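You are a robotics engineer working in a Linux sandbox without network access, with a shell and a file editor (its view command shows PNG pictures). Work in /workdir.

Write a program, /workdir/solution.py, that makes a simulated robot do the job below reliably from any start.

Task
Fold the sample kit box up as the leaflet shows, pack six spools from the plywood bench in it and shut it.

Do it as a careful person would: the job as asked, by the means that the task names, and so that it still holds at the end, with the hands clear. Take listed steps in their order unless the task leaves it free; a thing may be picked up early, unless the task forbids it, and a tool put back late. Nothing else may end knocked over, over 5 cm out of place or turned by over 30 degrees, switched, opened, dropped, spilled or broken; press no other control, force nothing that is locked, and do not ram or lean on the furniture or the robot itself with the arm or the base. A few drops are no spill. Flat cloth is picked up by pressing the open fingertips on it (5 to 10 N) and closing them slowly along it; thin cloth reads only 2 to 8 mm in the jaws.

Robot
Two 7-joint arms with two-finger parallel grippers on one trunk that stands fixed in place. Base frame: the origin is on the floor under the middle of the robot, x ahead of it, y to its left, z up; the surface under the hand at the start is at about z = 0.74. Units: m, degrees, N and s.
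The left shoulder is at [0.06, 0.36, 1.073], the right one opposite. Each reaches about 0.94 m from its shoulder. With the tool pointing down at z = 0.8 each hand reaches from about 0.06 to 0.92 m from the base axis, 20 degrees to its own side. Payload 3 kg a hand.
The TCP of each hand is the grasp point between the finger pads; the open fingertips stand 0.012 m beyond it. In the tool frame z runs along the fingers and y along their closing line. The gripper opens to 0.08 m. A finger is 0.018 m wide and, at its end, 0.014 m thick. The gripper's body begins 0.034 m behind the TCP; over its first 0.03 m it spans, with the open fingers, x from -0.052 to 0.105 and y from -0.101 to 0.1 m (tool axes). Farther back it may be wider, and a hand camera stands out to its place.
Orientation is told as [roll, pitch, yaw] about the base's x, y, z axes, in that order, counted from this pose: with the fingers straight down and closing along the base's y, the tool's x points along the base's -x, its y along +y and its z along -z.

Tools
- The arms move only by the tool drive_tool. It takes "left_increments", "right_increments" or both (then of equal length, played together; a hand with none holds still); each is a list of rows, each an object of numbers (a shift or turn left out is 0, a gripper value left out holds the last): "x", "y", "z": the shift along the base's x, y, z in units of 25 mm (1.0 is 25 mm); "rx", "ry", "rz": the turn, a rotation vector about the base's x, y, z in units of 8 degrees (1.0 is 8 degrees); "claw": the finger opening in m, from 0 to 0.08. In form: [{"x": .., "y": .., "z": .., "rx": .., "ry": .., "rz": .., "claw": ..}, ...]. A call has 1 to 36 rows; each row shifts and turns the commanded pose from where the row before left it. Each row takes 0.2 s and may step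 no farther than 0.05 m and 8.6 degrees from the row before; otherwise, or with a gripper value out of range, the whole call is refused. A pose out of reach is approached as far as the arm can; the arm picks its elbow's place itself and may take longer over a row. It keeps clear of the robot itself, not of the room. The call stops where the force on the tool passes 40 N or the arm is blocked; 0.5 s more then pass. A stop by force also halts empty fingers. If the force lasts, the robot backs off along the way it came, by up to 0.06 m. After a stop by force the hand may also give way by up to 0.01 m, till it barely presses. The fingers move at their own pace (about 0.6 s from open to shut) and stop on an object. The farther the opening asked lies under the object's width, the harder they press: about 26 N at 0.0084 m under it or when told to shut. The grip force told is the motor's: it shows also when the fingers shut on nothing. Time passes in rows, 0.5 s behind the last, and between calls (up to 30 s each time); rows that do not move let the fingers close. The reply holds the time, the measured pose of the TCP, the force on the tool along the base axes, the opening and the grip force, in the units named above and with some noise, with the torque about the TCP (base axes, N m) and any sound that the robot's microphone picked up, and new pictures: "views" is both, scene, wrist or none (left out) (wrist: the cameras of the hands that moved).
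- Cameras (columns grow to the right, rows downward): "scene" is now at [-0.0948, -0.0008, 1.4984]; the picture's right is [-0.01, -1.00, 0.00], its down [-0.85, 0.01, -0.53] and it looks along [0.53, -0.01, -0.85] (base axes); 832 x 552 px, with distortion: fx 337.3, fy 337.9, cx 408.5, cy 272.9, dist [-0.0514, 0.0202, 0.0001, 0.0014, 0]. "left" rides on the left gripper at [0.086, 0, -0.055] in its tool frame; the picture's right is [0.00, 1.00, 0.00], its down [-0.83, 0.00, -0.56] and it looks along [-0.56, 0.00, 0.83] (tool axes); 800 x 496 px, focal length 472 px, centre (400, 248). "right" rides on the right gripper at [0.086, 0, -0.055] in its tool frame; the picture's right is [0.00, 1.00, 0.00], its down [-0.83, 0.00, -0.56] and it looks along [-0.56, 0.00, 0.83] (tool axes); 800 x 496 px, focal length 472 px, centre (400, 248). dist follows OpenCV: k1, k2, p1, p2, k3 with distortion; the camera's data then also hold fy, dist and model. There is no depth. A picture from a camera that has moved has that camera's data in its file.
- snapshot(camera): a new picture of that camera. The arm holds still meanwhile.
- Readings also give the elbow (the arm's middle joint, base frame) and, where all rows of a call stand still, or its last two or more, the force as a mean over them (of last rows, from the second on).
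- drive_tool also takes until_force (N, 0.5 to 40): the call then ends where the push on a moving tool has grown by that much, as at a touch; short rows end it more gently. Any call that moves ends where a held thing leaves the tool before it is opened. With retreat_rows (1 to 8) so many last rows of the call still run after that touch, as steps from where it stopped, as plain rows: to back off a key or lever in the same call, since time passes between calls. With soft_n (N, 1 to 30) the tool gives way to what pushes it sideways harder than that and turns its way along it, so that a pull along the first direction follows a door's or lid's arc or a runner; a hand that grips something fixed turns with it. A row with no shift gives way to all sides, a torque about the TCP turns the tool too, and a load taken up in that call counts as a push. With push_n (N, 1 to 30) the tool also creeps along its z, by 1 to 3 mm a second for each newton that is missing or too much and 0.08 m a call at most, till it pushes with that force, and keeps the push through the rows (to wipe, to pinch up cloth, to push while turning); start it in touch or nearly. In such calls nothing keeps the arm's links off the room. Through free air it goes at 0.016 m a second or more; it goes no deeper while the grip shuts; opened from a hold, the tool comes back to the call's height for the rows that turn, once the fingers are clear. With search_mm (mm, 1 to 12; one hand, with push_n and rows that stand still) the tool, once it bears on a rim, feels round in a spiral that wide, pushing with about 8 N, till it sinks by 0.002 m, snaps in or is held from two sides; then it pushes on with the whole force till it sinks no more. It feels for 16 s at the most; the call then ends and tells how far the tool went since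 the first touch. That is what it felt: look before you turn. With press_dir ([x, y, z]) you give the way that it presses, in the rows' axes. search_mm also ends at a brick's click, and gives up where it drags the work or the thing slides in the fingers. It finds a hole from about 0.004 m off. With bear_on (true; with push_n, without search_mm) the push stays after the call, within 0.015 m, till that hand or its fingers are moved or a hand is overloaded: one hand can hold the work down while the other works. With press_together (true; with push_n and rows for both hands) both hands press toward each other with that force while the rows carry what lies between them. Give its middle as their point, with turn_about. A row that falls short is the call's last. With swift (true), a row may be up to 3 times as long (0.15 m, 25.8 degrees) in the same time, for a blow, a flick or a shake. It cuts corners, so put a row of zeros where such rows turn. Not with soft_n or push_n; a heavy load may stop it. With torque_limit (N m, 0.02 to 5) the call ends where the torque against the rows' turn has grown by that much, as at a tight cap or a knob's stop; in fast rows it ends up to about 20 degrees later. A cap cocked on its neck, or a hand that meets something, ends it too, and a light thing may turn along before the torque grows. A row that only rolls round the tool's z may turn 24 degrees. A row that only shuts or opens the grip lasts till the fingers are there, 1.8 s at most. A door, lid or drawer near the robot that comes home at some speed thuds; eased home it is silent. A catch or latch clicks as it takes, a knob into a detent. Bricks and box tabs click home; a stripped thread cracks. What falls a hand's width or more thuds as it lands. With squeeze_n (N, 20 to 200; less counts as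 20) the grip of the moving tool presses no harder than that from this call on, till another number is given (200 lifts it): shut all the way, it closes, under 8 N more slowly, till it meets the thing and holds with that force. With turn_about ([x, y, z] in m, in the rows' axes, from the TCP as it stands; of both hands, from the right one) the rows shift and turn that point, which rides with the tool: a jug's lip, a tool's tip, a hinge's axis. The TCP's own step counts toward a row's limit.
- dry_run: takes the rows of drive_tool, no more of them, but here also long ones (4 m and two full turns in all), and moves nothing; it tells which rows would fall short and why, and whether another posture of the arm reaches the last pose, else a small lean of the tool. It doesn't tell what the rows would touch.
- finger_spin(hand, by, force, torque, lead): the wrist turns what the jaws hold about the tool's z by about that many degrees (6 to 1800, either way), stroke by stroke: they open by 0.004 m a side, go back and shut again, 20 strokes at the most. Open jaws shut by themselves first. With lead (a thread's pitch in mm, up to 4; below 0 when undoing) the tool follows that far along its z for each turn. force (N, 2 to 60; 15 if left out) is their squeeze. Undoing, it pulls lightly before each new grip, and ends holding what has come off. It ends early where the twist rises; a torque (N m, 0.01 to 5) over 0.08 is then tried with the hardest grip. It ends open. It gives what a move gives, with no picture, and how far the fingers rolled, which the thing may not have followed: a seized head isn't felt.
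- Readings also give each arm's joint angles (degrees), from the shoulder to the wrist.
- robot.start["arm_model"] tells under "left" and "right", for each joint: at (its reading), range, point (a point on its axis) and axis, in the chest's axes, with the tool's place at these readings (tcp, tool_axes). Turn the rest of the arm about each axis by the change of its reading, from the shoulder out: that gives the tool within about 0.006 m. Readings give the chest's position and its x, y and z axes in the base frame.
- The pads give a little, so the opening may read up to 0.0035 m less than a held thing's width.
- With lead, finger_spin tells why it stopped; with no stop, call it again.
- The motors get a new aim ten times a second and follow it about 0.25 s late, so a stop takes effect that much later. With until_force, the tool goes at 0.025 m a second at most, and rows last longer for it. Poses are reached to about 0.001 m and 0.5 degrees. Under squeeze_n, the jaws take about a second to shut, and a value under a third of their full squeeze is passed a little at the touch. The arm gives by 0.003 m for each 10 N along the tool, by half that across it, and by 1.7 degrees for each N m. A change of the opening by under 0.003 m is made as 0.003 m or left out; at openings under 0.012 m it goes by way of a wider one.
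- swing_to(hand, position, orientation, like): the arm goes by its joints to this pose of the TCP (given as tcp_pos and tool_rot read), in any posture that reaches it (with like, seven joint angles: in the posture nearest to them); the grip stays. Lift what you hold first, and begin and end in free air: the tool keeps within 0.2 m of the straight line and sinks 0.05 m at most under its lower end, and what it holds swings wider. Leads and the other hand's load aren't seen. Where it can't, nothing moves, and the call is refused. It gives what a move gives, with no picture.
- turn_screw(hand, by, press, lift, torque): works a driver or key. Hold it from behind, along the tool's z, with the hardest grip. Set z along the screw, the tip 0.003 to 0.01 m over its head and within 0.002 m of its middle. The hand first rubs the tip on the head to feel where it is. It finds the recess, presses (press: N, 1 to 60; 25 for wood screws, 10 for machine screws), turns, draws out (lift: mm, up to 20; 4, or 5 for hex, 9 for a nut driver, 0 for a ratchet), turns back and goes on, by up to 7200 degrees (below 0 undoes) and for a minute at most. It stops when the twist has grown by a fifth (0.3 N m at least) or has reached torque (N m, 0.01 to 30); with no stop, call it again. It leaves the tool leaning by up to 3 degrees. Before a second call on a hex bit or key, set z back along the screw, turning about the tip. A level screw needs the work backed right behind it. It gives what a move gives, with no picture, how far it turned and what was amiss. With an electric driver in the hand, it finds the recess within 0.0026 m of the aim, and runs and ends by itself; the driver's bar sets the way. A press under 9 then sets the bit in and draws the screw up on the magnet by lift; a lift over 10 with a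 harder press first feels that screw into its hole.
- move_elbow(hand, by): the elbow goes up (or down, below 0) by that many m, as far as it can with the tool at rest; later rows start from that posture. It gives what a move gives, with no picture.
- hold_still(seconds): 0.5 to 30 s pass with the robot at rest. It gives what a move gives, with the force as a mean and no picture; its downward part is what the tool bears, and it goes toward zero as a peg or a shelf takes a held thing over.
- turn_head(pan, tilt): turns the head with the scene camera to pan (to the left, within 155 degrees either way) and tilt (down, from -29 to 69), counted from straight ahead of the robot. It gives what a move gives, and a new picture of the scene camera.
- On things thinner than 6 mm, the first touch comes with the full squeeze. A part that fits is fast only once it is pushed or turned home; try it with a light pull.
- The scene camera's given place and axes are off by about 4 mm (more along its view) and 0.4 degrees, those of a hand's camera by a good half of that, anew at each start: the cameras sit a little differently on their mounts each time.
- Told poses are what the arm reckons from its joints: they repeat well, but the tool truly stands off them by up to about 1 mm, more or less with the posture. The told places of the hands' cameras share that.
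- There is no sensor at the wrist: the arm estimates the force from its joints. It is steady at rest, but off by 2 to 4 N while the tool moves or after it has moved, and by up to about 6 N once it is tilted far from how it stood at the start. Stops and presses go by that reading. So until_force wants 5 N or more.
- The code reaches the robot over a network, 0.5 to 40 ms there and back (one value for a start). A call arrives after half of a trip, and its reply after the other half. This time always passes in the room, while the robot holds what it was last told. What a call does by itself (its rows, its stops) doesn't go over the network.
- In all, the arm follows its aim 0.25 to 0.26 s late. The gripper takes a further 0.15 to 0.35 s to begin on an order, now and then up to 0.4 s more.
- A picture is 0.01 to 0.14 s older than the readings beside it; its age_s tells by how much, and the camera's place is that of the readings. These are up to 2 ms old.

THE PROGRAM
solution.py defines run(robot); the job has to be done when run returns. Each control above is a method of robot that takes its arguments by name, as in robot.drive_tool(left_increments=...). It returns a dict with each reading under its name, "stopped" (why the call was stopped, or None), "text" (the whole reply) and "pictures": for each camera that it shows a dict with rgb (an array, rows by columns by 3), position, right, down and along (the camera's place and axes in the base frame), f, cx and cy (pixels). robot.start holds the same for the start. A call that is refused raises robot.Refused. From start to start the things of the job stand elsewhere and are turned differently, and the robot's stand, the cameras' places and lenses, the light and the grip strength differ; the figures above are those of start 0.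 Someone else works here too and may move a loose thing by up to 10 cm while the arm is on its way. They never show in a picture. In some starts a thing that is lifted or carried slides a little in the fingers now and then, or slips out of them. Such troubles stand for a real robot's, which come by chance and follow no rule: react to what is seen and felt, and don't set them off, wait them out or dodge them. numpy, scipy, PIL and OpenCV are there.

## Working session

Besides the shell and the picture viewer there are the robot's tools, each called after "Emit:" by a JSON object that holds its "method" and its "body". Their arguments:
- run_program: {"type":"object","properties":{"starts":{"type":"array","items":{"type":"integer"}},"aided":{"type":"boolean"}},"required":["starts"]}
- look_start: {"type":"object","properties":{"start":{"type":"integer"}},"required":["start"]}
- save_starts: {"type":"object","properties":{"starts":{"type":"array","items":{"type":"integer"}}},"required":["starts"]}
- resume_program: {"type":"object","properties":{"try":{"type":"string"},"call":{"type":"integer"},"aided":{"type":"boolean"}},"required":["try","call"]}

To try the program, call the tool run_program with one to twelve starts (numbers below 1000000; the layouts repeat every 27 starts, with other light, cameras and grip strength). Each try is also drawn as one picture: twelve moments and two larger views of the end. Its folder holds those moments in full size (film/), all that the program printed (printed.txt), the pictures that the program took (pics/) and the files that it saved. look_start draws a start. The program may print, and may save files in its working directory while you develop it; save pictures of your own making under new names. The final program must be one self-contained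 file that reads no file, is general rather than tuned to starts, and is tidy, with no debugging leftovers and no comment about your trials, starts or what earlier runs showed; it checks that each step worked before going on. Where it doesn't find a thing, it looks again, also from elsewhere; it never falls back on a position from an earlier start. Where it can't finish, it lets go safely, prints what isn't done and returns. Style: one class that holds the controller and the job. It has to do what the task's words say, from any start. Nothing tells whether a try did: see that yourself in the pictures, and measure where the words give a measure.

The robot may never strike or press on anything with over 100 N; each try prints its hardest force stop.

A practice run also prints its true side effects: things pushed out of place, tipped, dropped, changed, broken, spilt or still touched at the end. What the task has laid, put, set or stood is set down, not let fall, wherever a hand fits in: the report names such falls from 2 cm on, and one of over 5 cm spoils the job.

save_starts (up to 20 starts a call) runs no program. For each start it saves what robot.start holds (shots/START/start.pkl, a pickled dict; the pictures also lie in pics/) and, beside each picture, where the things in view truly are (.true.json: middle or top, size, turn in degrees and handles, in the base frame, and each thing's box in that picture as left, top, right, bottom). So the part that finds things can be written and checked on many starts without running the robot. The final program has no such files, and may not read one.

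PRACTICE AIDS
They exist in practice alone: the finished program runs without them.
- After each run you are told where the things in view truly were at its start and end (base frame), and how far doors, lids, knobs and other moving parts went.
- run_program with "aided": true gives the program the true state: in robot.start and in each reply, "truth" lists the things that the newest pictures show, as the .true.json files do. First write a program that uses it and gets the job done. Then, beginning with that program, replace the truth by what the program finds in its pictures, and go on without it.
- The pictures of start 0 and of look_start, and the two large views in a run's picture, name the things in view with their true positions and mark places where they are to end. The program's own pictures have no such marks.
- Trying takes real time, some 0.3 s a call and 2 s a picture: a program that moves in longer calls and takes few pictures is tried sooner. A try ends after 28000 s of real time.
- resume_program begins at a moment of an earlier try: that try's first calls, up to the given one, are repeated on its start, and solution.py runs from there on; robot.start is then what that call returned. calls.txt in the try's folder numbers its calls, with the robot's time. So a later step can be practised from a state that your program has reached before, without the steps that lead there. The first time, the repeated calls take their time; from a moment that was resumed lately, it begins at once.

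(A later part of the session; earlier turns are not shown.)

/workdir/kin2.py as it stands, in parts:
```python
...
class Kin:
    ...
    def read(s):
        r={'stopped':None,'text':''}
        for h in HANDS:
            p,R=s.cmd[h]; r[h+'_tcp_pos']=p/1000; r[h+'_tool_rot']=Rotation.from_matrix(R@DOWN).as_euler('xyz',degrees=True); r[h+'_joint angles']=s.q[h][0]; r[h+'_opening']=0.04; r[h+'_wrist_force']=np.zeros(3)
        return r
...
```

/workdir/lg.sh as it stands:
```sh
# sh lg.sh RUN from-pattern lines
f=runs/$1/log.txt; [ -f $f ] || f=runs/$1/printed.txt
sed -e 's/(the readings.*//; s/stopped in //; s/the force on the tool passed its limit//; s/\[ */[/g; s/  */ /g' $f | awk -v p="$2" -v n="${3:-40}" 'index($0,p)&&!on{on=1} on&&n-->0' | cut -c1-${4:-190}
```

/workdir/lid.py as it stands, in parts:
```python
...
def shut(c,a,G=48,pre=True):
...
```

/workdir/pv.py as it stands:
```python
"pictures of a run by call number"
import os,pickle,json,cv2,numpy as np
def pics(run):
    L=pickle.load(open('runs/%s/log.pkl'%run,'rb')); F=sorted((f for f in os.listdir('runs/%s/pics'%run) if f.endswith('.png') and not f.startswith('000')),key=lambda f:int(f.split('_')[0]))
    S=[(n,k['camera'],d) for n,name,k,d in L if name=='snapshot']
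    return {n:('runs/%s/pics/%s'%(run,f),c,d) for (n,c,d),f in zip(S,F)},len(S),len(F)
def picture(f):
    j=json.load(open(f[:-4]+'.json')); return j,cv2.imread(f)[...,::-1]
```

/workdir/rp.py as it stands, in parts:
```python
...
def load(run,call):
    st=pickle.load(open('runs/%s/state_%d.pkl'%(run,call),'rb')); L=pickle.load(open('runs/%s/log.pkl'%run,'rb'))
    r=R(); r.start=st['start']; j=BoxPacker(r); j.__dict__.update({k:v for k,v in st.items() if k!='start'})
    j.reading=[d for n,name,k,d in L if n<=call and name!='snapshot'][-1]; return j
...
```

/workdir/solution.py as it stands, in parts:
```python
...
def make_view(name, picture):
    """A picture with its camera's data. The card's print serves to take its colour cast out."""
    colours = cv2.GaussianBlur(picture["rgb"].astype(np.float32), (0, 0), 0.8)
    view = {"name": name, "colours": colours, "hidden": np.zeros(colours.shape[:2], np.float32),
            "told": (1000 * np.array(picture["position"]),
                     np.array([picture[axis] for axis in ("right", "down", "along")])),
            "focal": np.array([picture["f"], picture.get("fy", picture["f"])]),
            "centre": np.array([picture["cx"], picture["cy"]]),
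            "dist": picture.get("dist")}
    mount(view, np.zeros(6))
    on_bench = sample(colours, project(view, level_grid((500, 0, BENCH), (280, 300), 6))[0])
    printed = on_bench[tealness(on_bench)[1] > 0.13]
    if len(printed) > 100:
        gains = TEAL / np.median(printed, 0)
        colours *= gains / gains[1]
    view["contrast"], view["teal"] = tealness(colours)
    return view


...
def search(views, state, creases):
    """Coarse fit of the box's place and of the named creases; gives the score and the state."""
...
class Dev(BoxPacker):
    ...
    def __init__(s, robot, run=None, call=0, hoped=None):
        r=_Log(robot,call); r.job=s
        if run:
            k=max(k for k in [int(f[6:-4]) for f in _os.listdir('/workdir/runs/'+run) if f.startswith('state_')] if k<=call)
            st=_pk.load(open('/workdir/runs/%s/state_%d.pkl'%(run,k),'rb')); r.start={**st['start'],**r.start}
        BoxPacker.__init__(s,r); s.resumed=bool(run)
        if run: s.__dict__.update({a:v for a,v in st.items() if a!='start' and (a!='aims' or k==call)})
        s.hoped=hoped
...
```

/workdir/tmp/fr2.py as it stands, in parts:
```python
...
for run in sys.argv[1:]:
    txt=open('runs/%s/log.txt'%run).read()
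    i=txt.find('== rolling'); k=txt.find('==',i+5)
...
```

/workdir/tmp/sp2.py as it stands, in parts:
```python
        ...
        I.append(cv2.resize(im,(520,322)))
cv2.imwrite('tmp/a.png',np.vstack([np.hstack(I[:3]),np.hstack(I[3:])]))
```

```bash
cd /workdir
mkdir -p tmp/good060 && cp -r src solution.py tmp/good060/; cat > tmp/last.py <<'EOF'
import sys,re,pickle,cv2,numpy as np
from pv import *
I=[]
for run in sys.argv[1:]:
    txt=open('runs/%s/log.txt'%run).read()
    c=int(re.search(r'== shutting the lid \(call (\d+)',txt)[1])
    P=pics(run)[0]
    n=max(k for k in P if k<=c and P[k][1]=='scene')
    st=pickle.load(open('runs/%s/state_%d.pkl'%(run,c),'rb'))
    j,im=picture(P[n][0]); im=im[...,::-1]
    p=st['box'][:3]/1000+(0,0,.03)-np.array(j['position']); x=j['cx']+j['f']*(p@j['right'])/(p@j['along']); y=j['cy']+j['f']*(p@j['down'])/(p@j['along'])
    x,y=int(x),int(y); im=cv2.resize(im[y-55:y+45,x-65:x+65],(390,300),interpolation=cv2.INTER_CUBIC); cv2.putText(im,run,(3,14),0,0.5,(0,255,255)); I.append(im)
I+=[I[0]*0]*(-len(I)%4)
cv2.imwrite('tmp/a.png',np.vstack([np.hstack(I[i:i+4]) for i in range(0,len(I),4)]))
EOF
PYTHONPATH=.:$PYTHONPATH python3 tmp/last.py $(cd runs; ls -d 060_*)
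```

```text
(no output)
```

View /workdir/tmp/a.png

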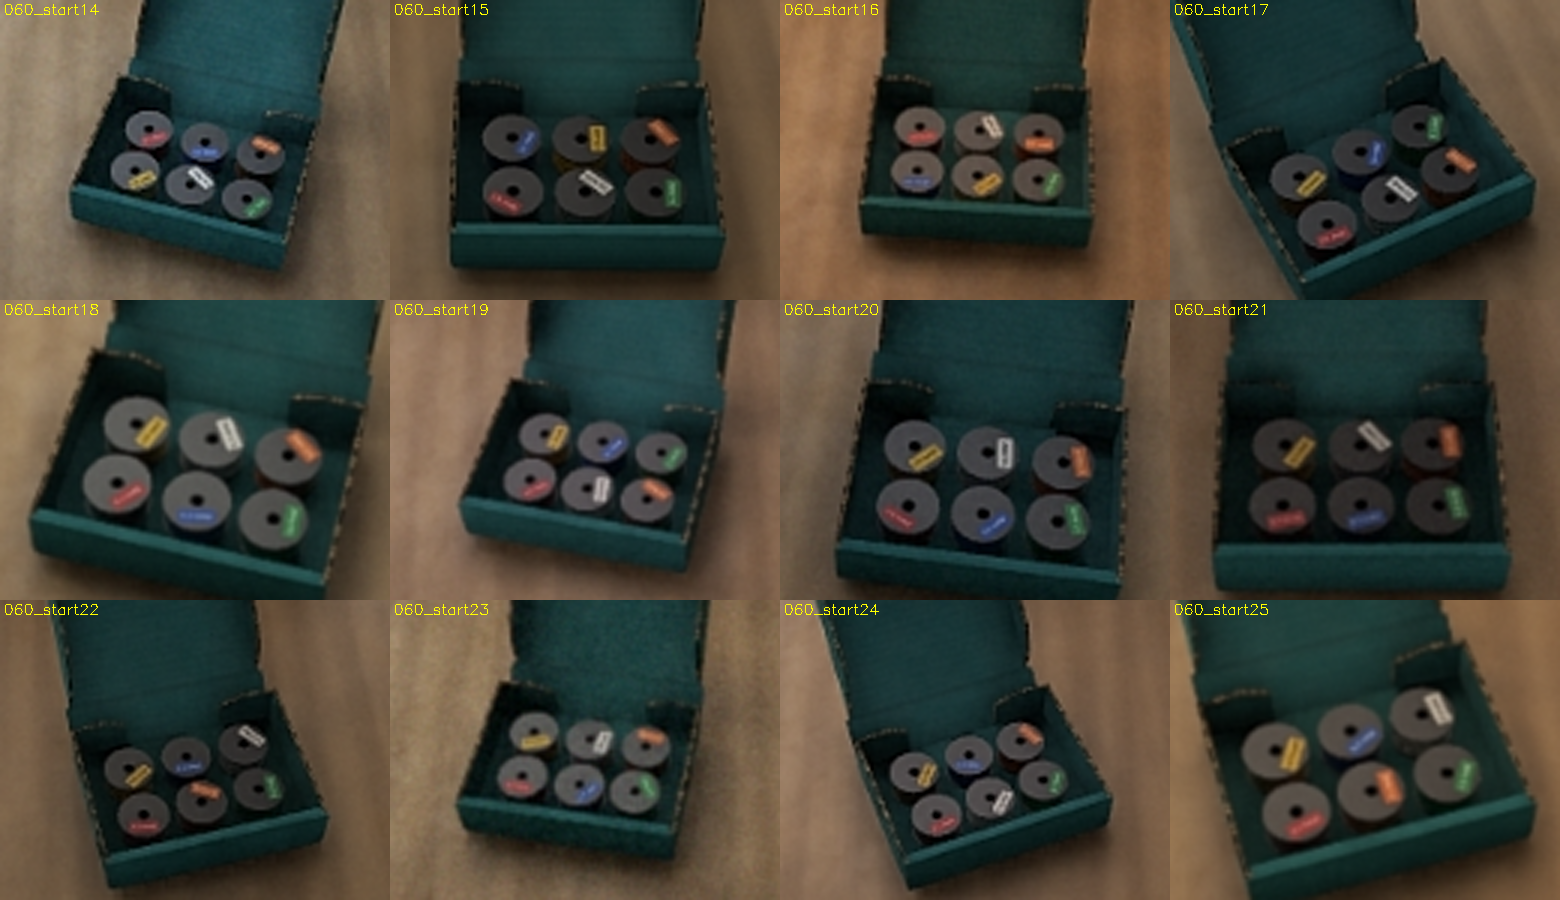

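```bash
cd /workdir && sh lg.sh 060_start20 "== folding the left ears" 44 170 | cut -c1-170; echo; grep -h "==" runs/060_start20/log.txt | tr '\n' ' '; grep "fit@" runs/060_start20/log.txt | sed 's/\[ */[/g; s/  */ /g' | cut -c1-120 | sed -n '1,60p' | awk '{print $1,$2,$3,$4,$5,$7}' | tr '\n' ';'
```

```text
== folding the left ears (call 77, t122)
 fold_ears['left', ['back', 'front'], 'lid', 0, 0] merits[19]
 86 t138 L[107.6 109.3 74.6] F[-4 0 0] o43.6 R[169.8 -80. 66. ] F[1 -2 1] o49.6 
 fit@89 ok 267/272 [386.1 14.1 740.8 -8.8]
 90 t142 R[170.3 -79.9 3.8] F[-1 -5 19] o49.6 
 91 t144 L[108. 94.7 26.2] F[-3 2 0] o2.4 (r F[0 -4 19]) 
 92 t148 L[33.2 74.1 26.2] F[-3 0 1] o2.4 (r F[1 -3 19]) 
 93 t153 wait (r F[1 -3 18]) 
 94 t157 L[61.8 54.9 69.8] F[-4 1 0] o16.4 (r F[1 -3 18]) 
 95 t161 L[-112.6 94.6 25.8] F[-4 2 -1] o2.4 (r F[1 -2 18]) 
 96 t166 L[-29.6 72.4 25.7] F[-9 5 2] o2.4 (r F[2 -2 18]) 
 97 t170 wait (l F[-8 4 2]) (r F[2 -2 18]) 
 98 t174 L[-59.3 49.9 69.5] F[-2 2 2] o16.4 (r F[3 -3 18]) 
 99 t175 R[170.5 -79.6 80.2] F[1 0 -1] o49.6 
100 t178 L[45. 259.9 237.4] F[-2 1 1] o16.4 R[121.1 -232.6 238. ] F[2 2 1] o49.6 
103 t181 L[44.4 259.7 237.7] F[-2 1 0] o80.0 R[121. -234.1 238. ] F[2 0 1] o79.6 
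 fit@106 ok*** 1069/1153 [386.8 13.9 740.8 -8.6] lfe=88(?)[25/34] lbe=87(?)[45/61]
 spools 5
108 t185 L[34.5 328.6 237.7] F[-1 0 0] o80.0 R[130.4 -304.2 238.2] F[1 1 0] o79.6 
 fit@111 ok*** 1094/1174 [386.7 13.9 740.8 -8.6] lfe=89(?)[19/19] lbe=87(?)[40/61]
112 t188 L[44.2 257.7 237.9] F[-2 1 -1] o80.0 R[119.7 -232.8 238.1] F[1 -1 1] o79.6 
== folding the right ears (call 112, t188)
 fold_ears['right', ['back', 'front'], 'lid', 0, 0] merits[25]
118 t200 L[169.4 79.5 66.4] F[-1 2 0] o50.0 R[107.7 -109.7 75. ] F[2 0 2] o43.6 
 fit@121 ok 441/489 [387. 14.1 740.8 -8.6]
122 t203 L[170.5 79.3 4.2] F[-6 2 16] o50.4 
123 t206 (l F[-6 1 16]) R[107.6 -94.6 26.3] F[3 -3 0] o2.4 
124 t210 (l F[-3 0 15]) R[33.3 -74.3 26.2] F[4 1 0] o2.4 
125 t215 wait (l F[-3 0 15]) 
126 t218 (l F[-3 0 14]) R[60.4 -54.7 69.6] F[1 -1 -1] o16.4 
127 t222 (l F[-3 -1 15]) R[-113.3 -94.8 26.4] F[3 -2 0] o2.4 
128 t227 (l F[-3 -1 15]) R[-28. -72. 26.8] F[6 4 4] o2.4 
129 t232 wait (l F[-3 -1 15]) (r F[5 4 4]) 
130 t235 (l F[-2 -1 14]) R[-61.1 -50.8 69.6] F[1 0 0] o16.4 
131 t237 L[171.4 78. 79.6] F[-2 0 0] o50.0 
132 t239 L[46.1 257.5 238.6] F[-3 0 -1] o50.0 R[119.1 -236.3 238.2] F[0 -1 1] o16.4 
135 t243 L[44.9 258.8 238.4] F[-5 -1 -1] o80.0 R[119.9 -235.2 238.2] F[1 1 1] o80.0 
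 fit@138 ok 1172/1246 [387.4 12.7 740.8 -8.4] rfe=87(?)[52/53] rbe=87(?)[51/52]
== rolling the front in (call 138, t243)
 roll_front['left', 0] merits[17]
141 t252 L[-182. 50. 79.6] F[-3 -1 2] o0.0 R[50.1 -8.1 67.8] F[0 0 1] o29.6 
 fit@144 ok 272/291 [387.5 13.5 740.8 -8.5]
145 t256 L[-182.4 49.6 0.7] F[-5 1 1] o0.4 R[50.2 -8.2 7. ] F[1 1 3] o29.6 STOP row 20 (left hand): at 40 N 
146 t259 L[-180.1 49.8 -0.7] F[-7 1 10] o0.0 R[50.5 -7.5 6.5] F[-5 -5 28] o29.6 

== folding the left side (call 22, t20) == folding the right side (call 51, t73) == folding the left ears (call 77, t122) == folding the right ears (call 112, t188) == rolling the front in (call 138, t243) == raising the back wall (call 179, t319) == folding the lid's left wing (call 203, t358) == folding the flap (call 256, t478) == folding the lid's right wing (call 283, t540) == packing spool 1 (call 313, t601) == packing spool 2 (call 335, t636) == packing spool 3 (call 357, t671) == packing spool 4 (call 376, t702) == packing spool 5 (call 395, t740) == packing spool 6 (call 420, t783) == shutting the lid (call 442, t819) fit@3 ok 598/611 [381.7 12.6 -9.;fit@22 ok 2313/2665 [384.6 14. -8.7];fit@28 ok 372/390 [384.4 14.2 -8.7];fit@37 ok 251/263 [384.8 13.7 -8.8];fit@51 ok 1107/1206 [385.1 13.3 -8.6];fit@57 ok 320/343 [385.3 14.3 -8.6];fit@66 ok*** 152/160 [385.9 14.5 -8.7];fit@77 ok 1217/1272 [386.1 13.9 -8.6];fit@89 ok 267/272 [386.1 14.1 -8.8];fit@106 ok*** 1069/1153 [386.8 13.9 -8.6];fit@111 ok*** 1094/1174 [386.7 13.9 -8.6];fit@121 ok 441/489 [387. 14.1 -8.6];fit@138 ok 1172/1246 [387.4 12.7 -8.4];fit@144 ok 272/291 [387.5 13.5 -8.5];fit@153 ok*** 165/203 [391.6 10.9 -8.5];fit@174 ok 1133/1184 [391.4 11.5 -8.8];fit@178 ok 1026/1081 [391.4 11.6 -8.8];fit@184 ok 517/531 [391.4 11.8 -8.9];fit@198 ok*** 1043/1141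 [392.6 11.9 -8.4];fit@202 ok*** 954/1047 [392.6 12.2 -8.4];fit@209 ok 320/352 [391.8 11.1 -8.6];fit@227 ok 1131/1258 [368.5 -9. -2.3];fit@236 ok 649/711 [367.9 -9.8 -2.3];fit@256 ok*** 943/1090 [360.8 -13.6 0.8];fit@263 ok 571/671 [360.8 -12.4 0.6];fit@283 ok*** 927/1032 [358.7 -15.8 2.4];fit@292 ok 371/400 [358.2 -14.2 2.1];fit@313 ok 954/1069 [352.2 -9.9 -1.;fit@335 ok 891/1027 [352.1 -11.4 -0.5];fit@357 ok*** 891/1021 [351.5 -12.5 -0.5];fit@376 ok 871/1022 [351.6 -12.4 -0.6];fit@395 ok*** 809/1022 [350.8 -12. -0.5];fit@420 ok 849/1028 [351.2 -11.9 -0.5];fit@442 ok* 842/1046 [351. -11.8 -0.5];fit@448 ok 566/685 [349.9 -11. -0.7];fit@469 ok*** 638/747 [347.9 -13.2 0.6];
```

```bash
cd /workdir && sh lg.sh 060_start20 "== folding the lid's left" 36 170 | cut -c1-170; echo; sh lg.sh 060_start14 "== rolling" 24 150; sh lg.sh 060_start14 "== folding the flap" 22 170
```

```text
== folding the lid's left wing (call 203, t358)
 fold_wing['left', 30, 0] merits[-13, 12]
206 t369 L[199.5 171.4 107.7] F[-2 2 -4] o29.6 R[-30.4 -11.8 85.9] F[2 -1 0] o70.0 
 fit@209 ok 320/352 [391.8 11.1 740.8 -8.6]
210 t373 L[199.7 171.5 58.8] F[-1 2 -3] o29.6 R[-30. -11.7 3.2] F[-2 -4 22] o70.0 
211 t378 L[95.9 109.9 96.7] F[2 4 -5] o29.2 (r F[-1 -4 22]) 
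212 t383 L[62.1 83. 96. ] F[0 3 -6] o29.6 STOP row 22 (right hand): at 40 N 
213 t384 (l F[0 3 -7]) R[-28.8 -12. 3.5] F[1 -3 24] o70.0 
214 t386 L[65.2 74. 95.7] F[-1 12 -3] o16.8 (r F[2 -4 24]) 
215 t392 L[65.3 73. 96.4] F[-1 10 -2] o11.6 (r F[2 -5 24]) 
216 t397 wait (l F[-1 10 -2]) (r F[2 -5 24]) 
217 t402 L[133.7 71.1 119.4] F[-1 2 -5] o80.0 (r F[2 -4 24]) 
218 t404 L[132.8 164.8 160.1] F[-1 2 -4] o80.0 (r F[3 -4 24]) 
219 t405 R[-29.2 -12.5 89.2] F[2 0 0] o70.0 
220 t407 L[39.2 247. 249.2] F[-2 1 -5] o80.0 R[116.4 -234.6 237.7] F[0 0 0] o70.0 
224 t416 L[40.1 260. 238.4] F[-2 1 2] o80.0 R[114.6 -234.5 238.2] F[2 0 1] o80.0 
 fit@227 ok 1131/1258 [368.5 -9. 740.8 -2.3] BW=45(?)[56/68] LID=1(?)[52/56] lw=65(?)[153/164]
 fold_wing['left', 40, 1] merits[25]
233 t429 L[146.1 160.2 156. ] F[-1 2 -5] o80.0 R[-30.2 -12.8 86.1] F[3 -2 1] o70.0 
 fit@236 ok 649/711 [367.9 -9.8 740.8 -2.3]
237 t433 L[145.4 160. 105.9] F[-2 0 -5] o80.0 R[-29.6 -11.7 3.3] F[-2 -4 23] o70.0 
238 t439 L[55.8 95.1 96.2] F[1 1 -5] o40.0 (r F[-1 -3 22]) 
239 t443 L[65.7 74.1 96.2] F[-1 4 -5] o16.4 STOP row 16 (left hand): the held thing left the tool; the commanded pose is now the measured one
240 t445 R[-29.2 -11.5 3.3] F[2 -3 25] o70.0 
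241 t446 L[65.4 72.6 96.3] F[0 6 -5] o16.0 (r F[1 -4 26]) 
242 t447 L[65.5 71.6 96.4] F[0 6 -4] o7.2 (r F[2 -4 25]) 
243 t452 wait (r F[2 -4 25]) 
244 t462 L[133.4 72.3 120. ] F[0 2 -4] o80.0 (r F[2 -3 25]) 
245 t464 L[133.7 165.2 159. ] F[-1 3 -6] o80.0 (r F[2 -3 26]) 
246 t466 R[-29.2 -11.5 89.4] F[1 -1 -1] o70.0 
247 t467 L[91.8 243.2 249. ] F[0 2 -5] o80.0 R[113.6 -244.5 238.4] F[1 0 0] o70.0 
250 t474 swing_to R[108.5 -245.7 238.9] F[1 0 0] o70.0 miss6 
253 t478 L[91.7 254.9 238. ] F[-2 -1 -1] o80.0 R[112.2 -244.4 238.3] F[1 0 0] o80.0 
 fit@256 ok*** 943/1090 [360.8 -13.6 740.8 0.8] BW=45(?)[51/62] LID=1(?)[49/55] lw=98(?)[40/52]
== folding the flap (call 256, t478)
 fold_flap['left', 'right'] merits[25]

== rolling the front in (call 131, t234)
 roll_front['left', 0] merits[17]
134 t243 L[-182.2 49.9 80.4] F[1 -1 0] o0.0 R[50.1 -8.9 68.5] F[1 1 0] o30.1 
 fit@137 ok 206/249 [492.5 -74. 740.6 -1.6]
138 t249 L[-180.7 50. -0.4] F[0 2 5] o0.0 R[50.3 -7.8 5.9] F[-6 -5 21] o30.1 
139 t250 L[-181.1 50. -0.3] F[0 1 0] o0.0 (r F[-6 -4 21]) 
140 t252 L[-177.7 49.7 -0.4] F[-5 0 0] o0.0 (r F[-3 -2 20]) 
141 t252 L[-177.4 49.7 -0.4] F[-5 0 0] o0.0 (r F[-3 -2 19]) 
142 t253 L[-177. 49.9 -0.3] F[-7 1 1] o0.0 (r F[-2 -1 19]) 
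143 t259 L[-122. 50. 82.8] F[-4 2 7] o0.0 (r F[1 0 18]) 
144 t261 L[-180.3 50.2 21.7] F[0 -1 0] o0.0 (r F[1 0 18]) 
 fit@147 BAD*** 29/99 [501.8 -64.2 740.6 22.7] FW=13(?)[12/20]
rolling the front in: the pictures do not show the box as it should be
148 t266 L[-180.1 61. 72.8] F[2 -1 0] o9.9 (r F[1 -1 18]) 
149 t269 R[76.8 -8.1 51.9] F[1 0 1] o40.2 
150 t272 L[-7. 247.9 238.1] F[1 0 0] o9.9 R[1. -250.8 239.1] F[1 1 2] o40.2 
156 t280 L[-7.4 249.6 237.8] F[0 0 0] o80.0 R[6.6 -250.2 238.4] F[0 0 0] o80.0 
 fit@159 ok*** 1135/1217 [494.8 -80.5 740.6 -2.6] FW=20(?)[68/70] TOP=9(?)[5/6] IN=-7(?)[139/141]
 roll_front['left', 1] merits[17]
163 t290 L[-182.7 50.5 79.2] F[1 -2 -1] o0.0 R[49.7 -7.8 68.4] F[0 1 1] o30.1 
 fit@166 ok 227/241 [495.1 -80.2 740.6 -2.6]
167 t295 L[-181. 50. 22.1] F[0 -1 -1] o0.0 R[50.6 -8.2 6.1] F[-7 -4 22] o29.9 
168 t302 L[-62.6 49.2 49.3] F[-2 1 4] o39.0 (r F[-1 -1 20]) 
169 t305 L[-62.8 49.5 39.8] F[1 3 8] o22.9 (r F[-1 -1 19]) 
== folding the flap (call 256, t468)
 fold_flap['left', 'right'] merits[25]
263 t482 L[-30.1 11.9 86. ] F[0 1 0] o69.8 R[146.4 -159.5 135.3] F[-1 1 0] o79.5 
 fit@266 ok 494/555 [497.7 -82.6 740.6 -2.6]
267 t486 L[-29.7 12. 3.6] F[-3 3 19] o69.8 R[146.3 -159.9 105.7] F[0 -1 0] o79.5 
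268 t490 (l F[-2 2 19]) R[78.5 -85.3 151. ] F[0 -5 -1] o2.6 
269 t491 L[-28.6 12.2 4.1] F[1 -1 0] o69.8 STOP row 2 (left hand): at 40 N 
folding the flap: row 2 (left hand): at 40 N 
270 t495 R[79.1 -135.4 157.2] F[0 -2 0] o12.6 
271 t499 L[-36.2 12.1 55.5] F[0 0 0] o79.7 
272 t501 L[-10. 249.9 238.4] F[0 0 1] o79.7 R[11.2 -238.7 248.3] F[0 0 0] o12.6 
274 t503 swing_to L[-11.7 249.6 238.2] F[1 1 -1] o79.7 miss6 
279 t511 L[-10.3 250.4 238. ] F[1 -1 -2] o79.7 R[11.8 -249.4 237.9] F[1 1 2] o79.5 
 fit@282 ok*** 993/1162 [466.5 -79.3 740.6 -21.2] BW=45(?)[48/54] LID=1(?)[18/23] FLAP=1(?)[67/110]
 fold_flap['left', 'right'] merits[25]
286 t523 L[-30.2 12. 85.8] F[-1 0 0] o69.8 R[148.9 -160.7 133.4] F[-1 -2 0] o79.5 
 fit@289 ok 595/720 [465.9 -79.3 740.6 -21.2]
290 t527 L[-29.4 12. 3.7] F[-5 4 17] o69.6 R[148.3 -160. 103.5] F[-1 -1 0] o79.5 
291 t531 (l F[-4 3 17]) R[78.9 -84.2 151.8] F[-1 -2 3] o2.6 
292 t535 L[105.3 -63.5 251. ] F[-1 0 0] o0.0 
293 t536 L[105.8 -63.9 205.6] F[0 0 -1] o0.0 
294 t540 L[80.8 -64.2 183.5] F[1 -2 3] o39.4 
```

```bash
cd /workdir && for s in 14 15 16 17 18 19 20 21 22 23 24 25; do echo "# $s: $(grep -o '^  [a-z_]*\[' runs/060_start$s/log.txt | tr -d ' [' | uniq -c | awk '{printf "%s%s ", $2, ($1>1?"x"$1:"")}')"; done; grep -B7 -A3 "a pose was out of reach" runs/060_start1[78]/log.txt | sed 's/\[ */[/g; s/  */ /g; s/runs.060_//; s/.log.txt//' | cut -c1-330
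```

```text
# 14: feel_height fold_sidex2 fold_earsx2 roll_frontx2 raise_backx2 fold_wing fold_flapx2 fold_wing move_spoolx7 shut_lid 
# 15: feel_height fold_sidex2 fold_earsx2 roll_front raise_back fold_wing fold_flap fold_wing move_spoolx8 shut_lid 
# 16: feel_height fold_sidex2 fold_earsx2 roll_front raise_back fold_wing fold_flap fold_wing move_spoolx9 shut_lid 
# 17: feel_height fold_sidex2 fold_earsx2 roll_front raise_back fold_wing fold_flap fold_wing move_spoolx7 shut_lid 
# 18: feel_height fold_sidex2 fold_earsx2 roll_front raise_back fold_wing fold_flap fold_wing move_spoolx7 shut_lid 
# 19: feel_height fold_sidex2 fold_earsx2 roll_front raise_back fold_wing fold_flap fold_wing move_spoolx7 shut_lid 
# 20: feel_height fold_sidex2 fold_earsx2 roll_front raise_back fold_wingx2 fold_flap fold_wing move_spoolx6 shut_lid 
# 21: feel_height fold_sidex2 fold_earsx2 roll_front raise_back fold_wing fold_flap fold_wing move_spoolx6 shut_lid 
# 22: feel_height fold_sidex2 fold_earsx2 roll_front raise_back fold_wing fold_flap fold_wing move_spoolx7 shut_lid 
# 23: feel_height fold_sidex2 fold_earsx2 roll_front raise_backx2 fold_wing fold_flap fold_wing move_spoolx6 shut_lid 
# 24: feel_height fold_sidex2 fold_earsx2 roll_front raise_back fold_wing fold_flap fold_wing move_spoolx6 shut_lid 
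# 25: feel_height fold_sidex2 fold_earsx2 roll_front raise_back fold_wing fold_flap fold_wing move_spoolx7 shut_lid 
start17-301 t589 L[-24. 51.9 124.8] F[0 -1 0] o49.1 
start17-302 t590 L[54.4 244.2 238.1] F[0 -2 0] o49.1 R[-25.8 -249.1 238.2] F[1 -1 2] o79.9 
start17-305 t596 L[55.9 243.7 237.9] F[0 0 -1] o80.1 R[-25.7 -249. 238.2] F[1 -1 0] o79.9 
start17- fit@308 ok*** 898/1020 [454.6 -175.9 740.2 9.4] BW=46(?)[44/57] LID=1(?)[73/80]
start17-== packing spool 3 (call 308, t596)
start17- move_spool['left', [335.0, -352.0, 764.0], [27.0, -52.0, 27.0], -45, -45, 0] merits[3, 3, -23, 18]
start17-312 t611 L[-135.5 -130.6 107.7] F[0 -1 0] o58.1 R[-37.6 -319.1 238.5] F[1 0 0] o79.9 left hand out of reach, approached as far as the arm can: row 11 (row 11: the arm would meet the other arm; short by 0.027 m and 0.0 degrees) 
start17:packing spool 3: a pose was out of reach
start17-313 t615 L[-135.7 -131.6 160.6] F[1 -1 -1] o68.0 
start17-314 t617 L[55.9 243.1 237.4] F[0 -1 -1] o68.0 R[-26.4 -249.8 238.1] F[1 -1 1] o79.9 
start17-315 t619 swing_to L[56.4 241.3 237.5] F[0 -1 0] o68.0 miss6 
--
start18-366 t685 L[-23.8 0.5 124.6] F[0 2 -1] o49.0 
start18-367 t687 L[19.4 262.7 237.8] F[-2 0 1] o49.0 R[140.3 -222.6 237.3] F[-1 -2 0] o79.8 
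start18-370 t692 L[18.8 262.3 238. ] F[-1 1 0] o80.0 R[141.2 -222.9 238.2] F[0 -1 1] o79.8 
start18- fit@373 ok 962/1114 [387.4 -21.8 740.7 -14.1] BW=45(?)[51/56] LID=1(?)[75/82]
start18-== packing spool 6 (call 373, t692)
start18- move_spool['left', [259.0, -328.0, 765.0], [27.0, 0.0, 27.0], -135, -135, 14] merits[-55, -55, -60, -82, 11, 11, 25]
start18-376 t708 L[-44.9 -293.2 108.6] F[0 2 0] o58.0 R[158.2 -289.6 238. ] F[-1 -1 0] o79.8 left hand out of reach, approached as far as the arm can: row 14 (row 14: the arm would meet the other arm; short by 0.036 m and 0.0 degrees) 
start18:packing spool 6: a pose was out of reach
start18-377 t712 L[-53.8 -301.7 159. ] F[0 2 0] o68.1 
start18-378 t715 L[21. 264.2 238.3] F[-2 1 -1] o68.1 R[140.8 -222.1 237.6] F[-1 -2 1] o79.8 
start18-381 t720 L[19.6 263.1 238.2] F[-2 2 0] o80.0 R[141.1 -221.3 238.4] F[-2 -1 1] o79.8 
```

```bash
cd /workdir && for s in 23 25 19 18; do echo "## $s"; awk '/== rolling/{on=1} /== raising/{on=0} on' runs/060_start$s/log.txt | sed -e 's/(the readings.*//; s/stopped in //; s/the force on the tool passed its limit//; s/\[ */[/g; s/  */ /g' | awk '/FW=/{n++} n==1' | sed -n '2,16p' | cut -c1-130; done; sh lg.sh 060_start23 "== raising" 34 150 | grep -v "^[0-9]"; sh lg.sh 060_start14 "== raising" 40 150 | grep -v "^[0-9]"
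```

```text
## 23
149 t272 L[-62.5 50. 49.5] F[-6 -4 10] o38.6 (r F[2 -2 16]) 
150 t275 L[-63.3 50.6 40. ] F[0 0 15] o25.2 (r F[2 -2 16]) 
151 t277 L[-58. 50.4 38.7] F[-2 -2 7] o36.6 (r F[2 -2 16]) 
152 t280 L[-60.9 50.4 12.7] F[3 0 3] o28.5 (r F[2 -2 16]) 
153 t282 L[-65.9 51. 12. ] F[-12 0 6] o9.1 (r F[3 -2 15]) 
154 t286 L[-66. 50.7 8.2] F[-2 -2 26] o9.1 (r F[3 -2 15]) 
155 t290 L[-65.8 50.3 4.2] F[-2 -2 17] o9.2 (r F[3 -2 15]) 
156 t292 L[-66.5 50.4 57.5] F[-2 -2 -1] o26.2 (r F[3 -3 16]) 
157 t295 L[-64.1 45.3 48.3] F[-3 -2 17] o0.0 (r F[3 -1 16]) heard: click, click 
158 t297 L[-63.5 45.3 47.6] F[-6 -3 30] o0.0 (r F[3 -1 15]) 
159 t299 L[-65.1 115.5 73.3] F[-1 -4 -1] o0.0 (r F[2 -3 17]) 
160 t300 R[51. -5.1 90.1] F[-1 -2 1] o29.6 
161 t302 L[-67.9 239.3 238.8] F[-1 -2 1] o0.0 R[93.6 -229.4 238.5] F[1 -1 -1] o29.6 
164 t307 L[-67.8 242. 238.1] F[-2 -3 1] o79.8 R[99.3 -229.1 238.3] F[-1 0 -2] o79.7 
## 25
152 t284 L[-60. 49.8 49.2] F[-5 -1 4] o39.8 (r F[-2 -4 22]) 
153 t287 L[-61.4 49.9 38.6] F[-2 1 9] o22.7 (r F[-1 -3 21]) 
154 t288 L[-57.1 50.7 37.5] F[-3 -1 2] o36.4 (r F[-1 -3 22]) 
155 t291 L[-59.5 49.8 13.7] F[1 -1 4] o28.0 (r F[-1 -2 21]) 
156 t292 L[-61.1 50.3 15.2] F[-3 0 0] o9.0 STOP row 2 (left hand): at 40 N 
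157 t294 R[50.8 -4. 6. ] F[2 -5 22] o29.7 
158 t296 L[-61.5 50. 15.1] F[0 5 14] o9.0 (r F[2 -5 22]) 
159 t299 L[-61.4 48.5 10.1] F[-4 6 28] o9.2 (r F[3 -5 22]) heard: click, click 
160 t301 L[-61.9 48.3 56.7] F[-1 1 -1] o26.3 (r F[2 -6 22]) 
161 t304 L[-64.7 44.6 47.4] F[-2 5 18] o0.0 (r F[2 -5 22]) 
162 t307 L[-64.4 44.5 47.1] F[-4 7 28] o0.0 (r F[3 -5 21]) 
163 t308 L[-65.9 114.6 71.9] F[-1 0 -1] o0.0 (r F[3 -6 22]) 
164 t310 R[50.5 -3.9 88.6] F[-2 -2 -1] o29.7 
165 t313 L[119.7 234.5 236.4] F[-2 1 -1] o0.0 R[42.4 -255.5 237.6] F[-2 -2 -1] o29.7 
169 t318 L[120.9 237.3 238. ] F[-1 1 -1] o79.5 R[48.2 -256.9 237.5] F[-1 -1 -2] o80.1 
## 19
150 t271 L[-61.1 50.5 49.2] F[-5 -2 6] o39.1 (r F[1 -2 20]) 
151 t274 L[-61.8 50.6 40.3] F[-1 -1 13] o22.4 (r F[2 -2 20]) 
152 t275 L[-57.2 49.7 38.8] F[-3 1 7] o36.1 (r F[2 -2 20]) 
153 t278 L[-60. 50.4 13.6] F[0 0 4] o26.6 (r F[2 -2 20]) 
154 t279 L[-63.2 50.9 14.1] F[-1 -1 2] o8.7 STOP row 1 (left hand): at 40 N 
155 t281 R[47.8 -4.4 6.3] F[-1 -2 24] o29.6 
156 t283 L[-63.2 50.8 14. ] F[-6 2 10] o8.7 (r F[0 -2 23]) 
157 t286 L[-63.1 50. 9. ] F[-4 3 26] o9.1 (r F[0 -1 23]) heard: click, click 
158 t288 L[-63.3 50. 57.3] F[0 0 1] o26.2 (r F[0 -3 24]) 
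159 t291 L[-64. 44.7 47.7] F[-1 -2 19] o0.0 (r F[0 -1 23]) 
160 t294 L[-63.7 44.7 47.2] F[-3 -1 31] o0.0 (r F[0 -1 22]) 
161 t295 L[-65.6 114.2 72.8] F[-1 -1 1] o0.0 (r F[0 -2 23]) 
162 t296 R[48.6 -4.1 89.3] F[-1 -1 2] o29.6 
163 t298 L[-72.7 239.7 237.9] F[-1 -2 2] o0.0 R[55.1 -238.8 238.5] F[0 0 3] o29.6 
166 t303 L[-73. 242.4 237.8] F[0 1 2] o79.8 R[60.5 -239.3 237.9] F[0 0 1] o80.2 
## 18
144 t270 L[-61.6 50.5 48.4] F[-3 2 7] o39.6 (r F[0 -5 25]) 
145 t273 L[-63.1 50.8 38.8] F[0 1 12] o23.0 (r F[0 -4 25]) 
146 t275 L[-58.8 50.5 37.9] F[-2 1 6] o35.7 (r F[0 -4 25]) 
147 t278 L[-61.1 50.5 13.2] F[4 1 8] o28.5 (r F[0 -4 25]) 
148 t279 L[-62.2 50.7 13. ] F[-1 3 8] o21.6 (r F[0 -4 25]) 
149 t281 L[-64.6 50.6 13.9] F[-3 2 8] o16.1 (r F[0 -4 25]) 
150 t283 L[-67.8 50.7 14.1] F[-6 2 10] o9.7 (r F[0 -4 25]) 
151 t287 L[-68.1 50.4 10.4] F[-7 2 32] o9.2 (r F[1 -3 24]) heard: click, click 
152 t289 L[-68.6 50.5 57.8] F[0 2 -1] o26.2 (r F[0 -4 25]) 
153 t292 L[-64.4 45. 47.4] F[-3 3 18] o0.0 (r F[0 -4 25]) 
154 t294 L[-64.8 45.1 46.7] F[-2 4 28] o0.0 (r F[1 -3 24]) 
155 t296 L[-64.3 114.7 72.5] F[-1 2 3] o0.0 (r F[0 -4 25]) 
156 t298 R[51.3 -4.6 89.3] F[-1 -3 0] o30.4 
157 t300 L[18.2 259.3 237.9] F[-1 2 -1] o0.0 R[120.2 -227.4 238.4] F[-2 -2 1] o30.4 
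163 t308 L[18.3 261.1 238.1] F[-1 2 -1] o80.0 R[125.8 -226.4 238.3] F[-1 -3 -1] o80.0 
== raising the back wall (call 167, t307)
 raise_back['right'] merits[25]
 fit@173 ok 488/541 [454.6 57.8 740.4 -20.3]
 fit@187 ok*** 940/1025 [455. 57.6 740.4 -20. ] BW=1(?)[45/52] LID=2(?)[19/19]
 raise_back['right'] merits[25]
 fit@195 ok 500/552 [454.3 58.4 740.4 -19.9]
 fit@209 ok*** 853/994 [454.5 58.6 740.4 -19.5] BW=42(?)[46/52] LID=1(?)[14/18]
== folding the lid's left wing (call 209, t382)
 fold_wing['left', 20, 0] merits[-49, -28, -17]
== raising the back wall (call 187, t335)
 raise_back['right'] merits[25]
 fit@192 ok 549/574 [497.1 -83. 740.6 -2.8]
 fit@206 ok*** 1083/1146 [497.5 -81.9 740.6 -2.5] BW=-0(?)[41/43] LID=0(?)[16/18]
 raise_back['right'] merits[25]
 fit@212 ok 546/573 [497.2 -82.8 740.6 -2.4]
 fit@226 ok*** 1017/1122 [497.4 -81.3 740.6 -2. ] BW=42(?)[52/54] LID=1(?)[10/23]
== folding the lid's left wing (call 226, t405)
 fold_wing['left', 40, 0] merits[14]
 fit@238 ok 506/557 [497.2 -81.6 740.6 -2.1]
```

```bash
cd /workdir && ls && wc -l src/* && cat build.sh
```

```text
arm.py
build.sh
dev.py
dv.py
e.py
ed.py
f.sh
flow.py
g.sh
job.py
k1.py
k2.py
k3.py
k4.py
k5.py
kin.py
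kin2.py
kk.sh
lg.sh
lib.py
lid.py
lw.sh
m2.py
mk.sh
mont.py
old_front.py
old_lid.py
old_lid2.py
ov.py
p1.py
p2.py
p3.py
p4.py
pics
pv.py
rp.py
runs
shots
sim.py
solution.py
src
start0
steps.py
t1.py
t2.py
t3.py
t4.py
t5.py
tab.py
tmp
tt.py
x0.py
x1.py
  168 src/1_geo.py
  263 src/2_see.py
  170 src/3_arm.py
  397 src/4_ctl.py
  409 src/5_job.py
  320 src/6_end.py
   99 src/dev.py
 1826 total
# sh build.sh            -> final solution.py
# sh build.sh dev        -> with the logging wrapper and e.py
cat src/1_geo.py src/2_see.py src/3_arm.py src/4_ctl.py src/5_job.py src/6_end.py > job.py
if [ "$1" = dev ]; then cat job.py src/dev.py e.py > solution.py; else cp job.py solution.py; fi
```

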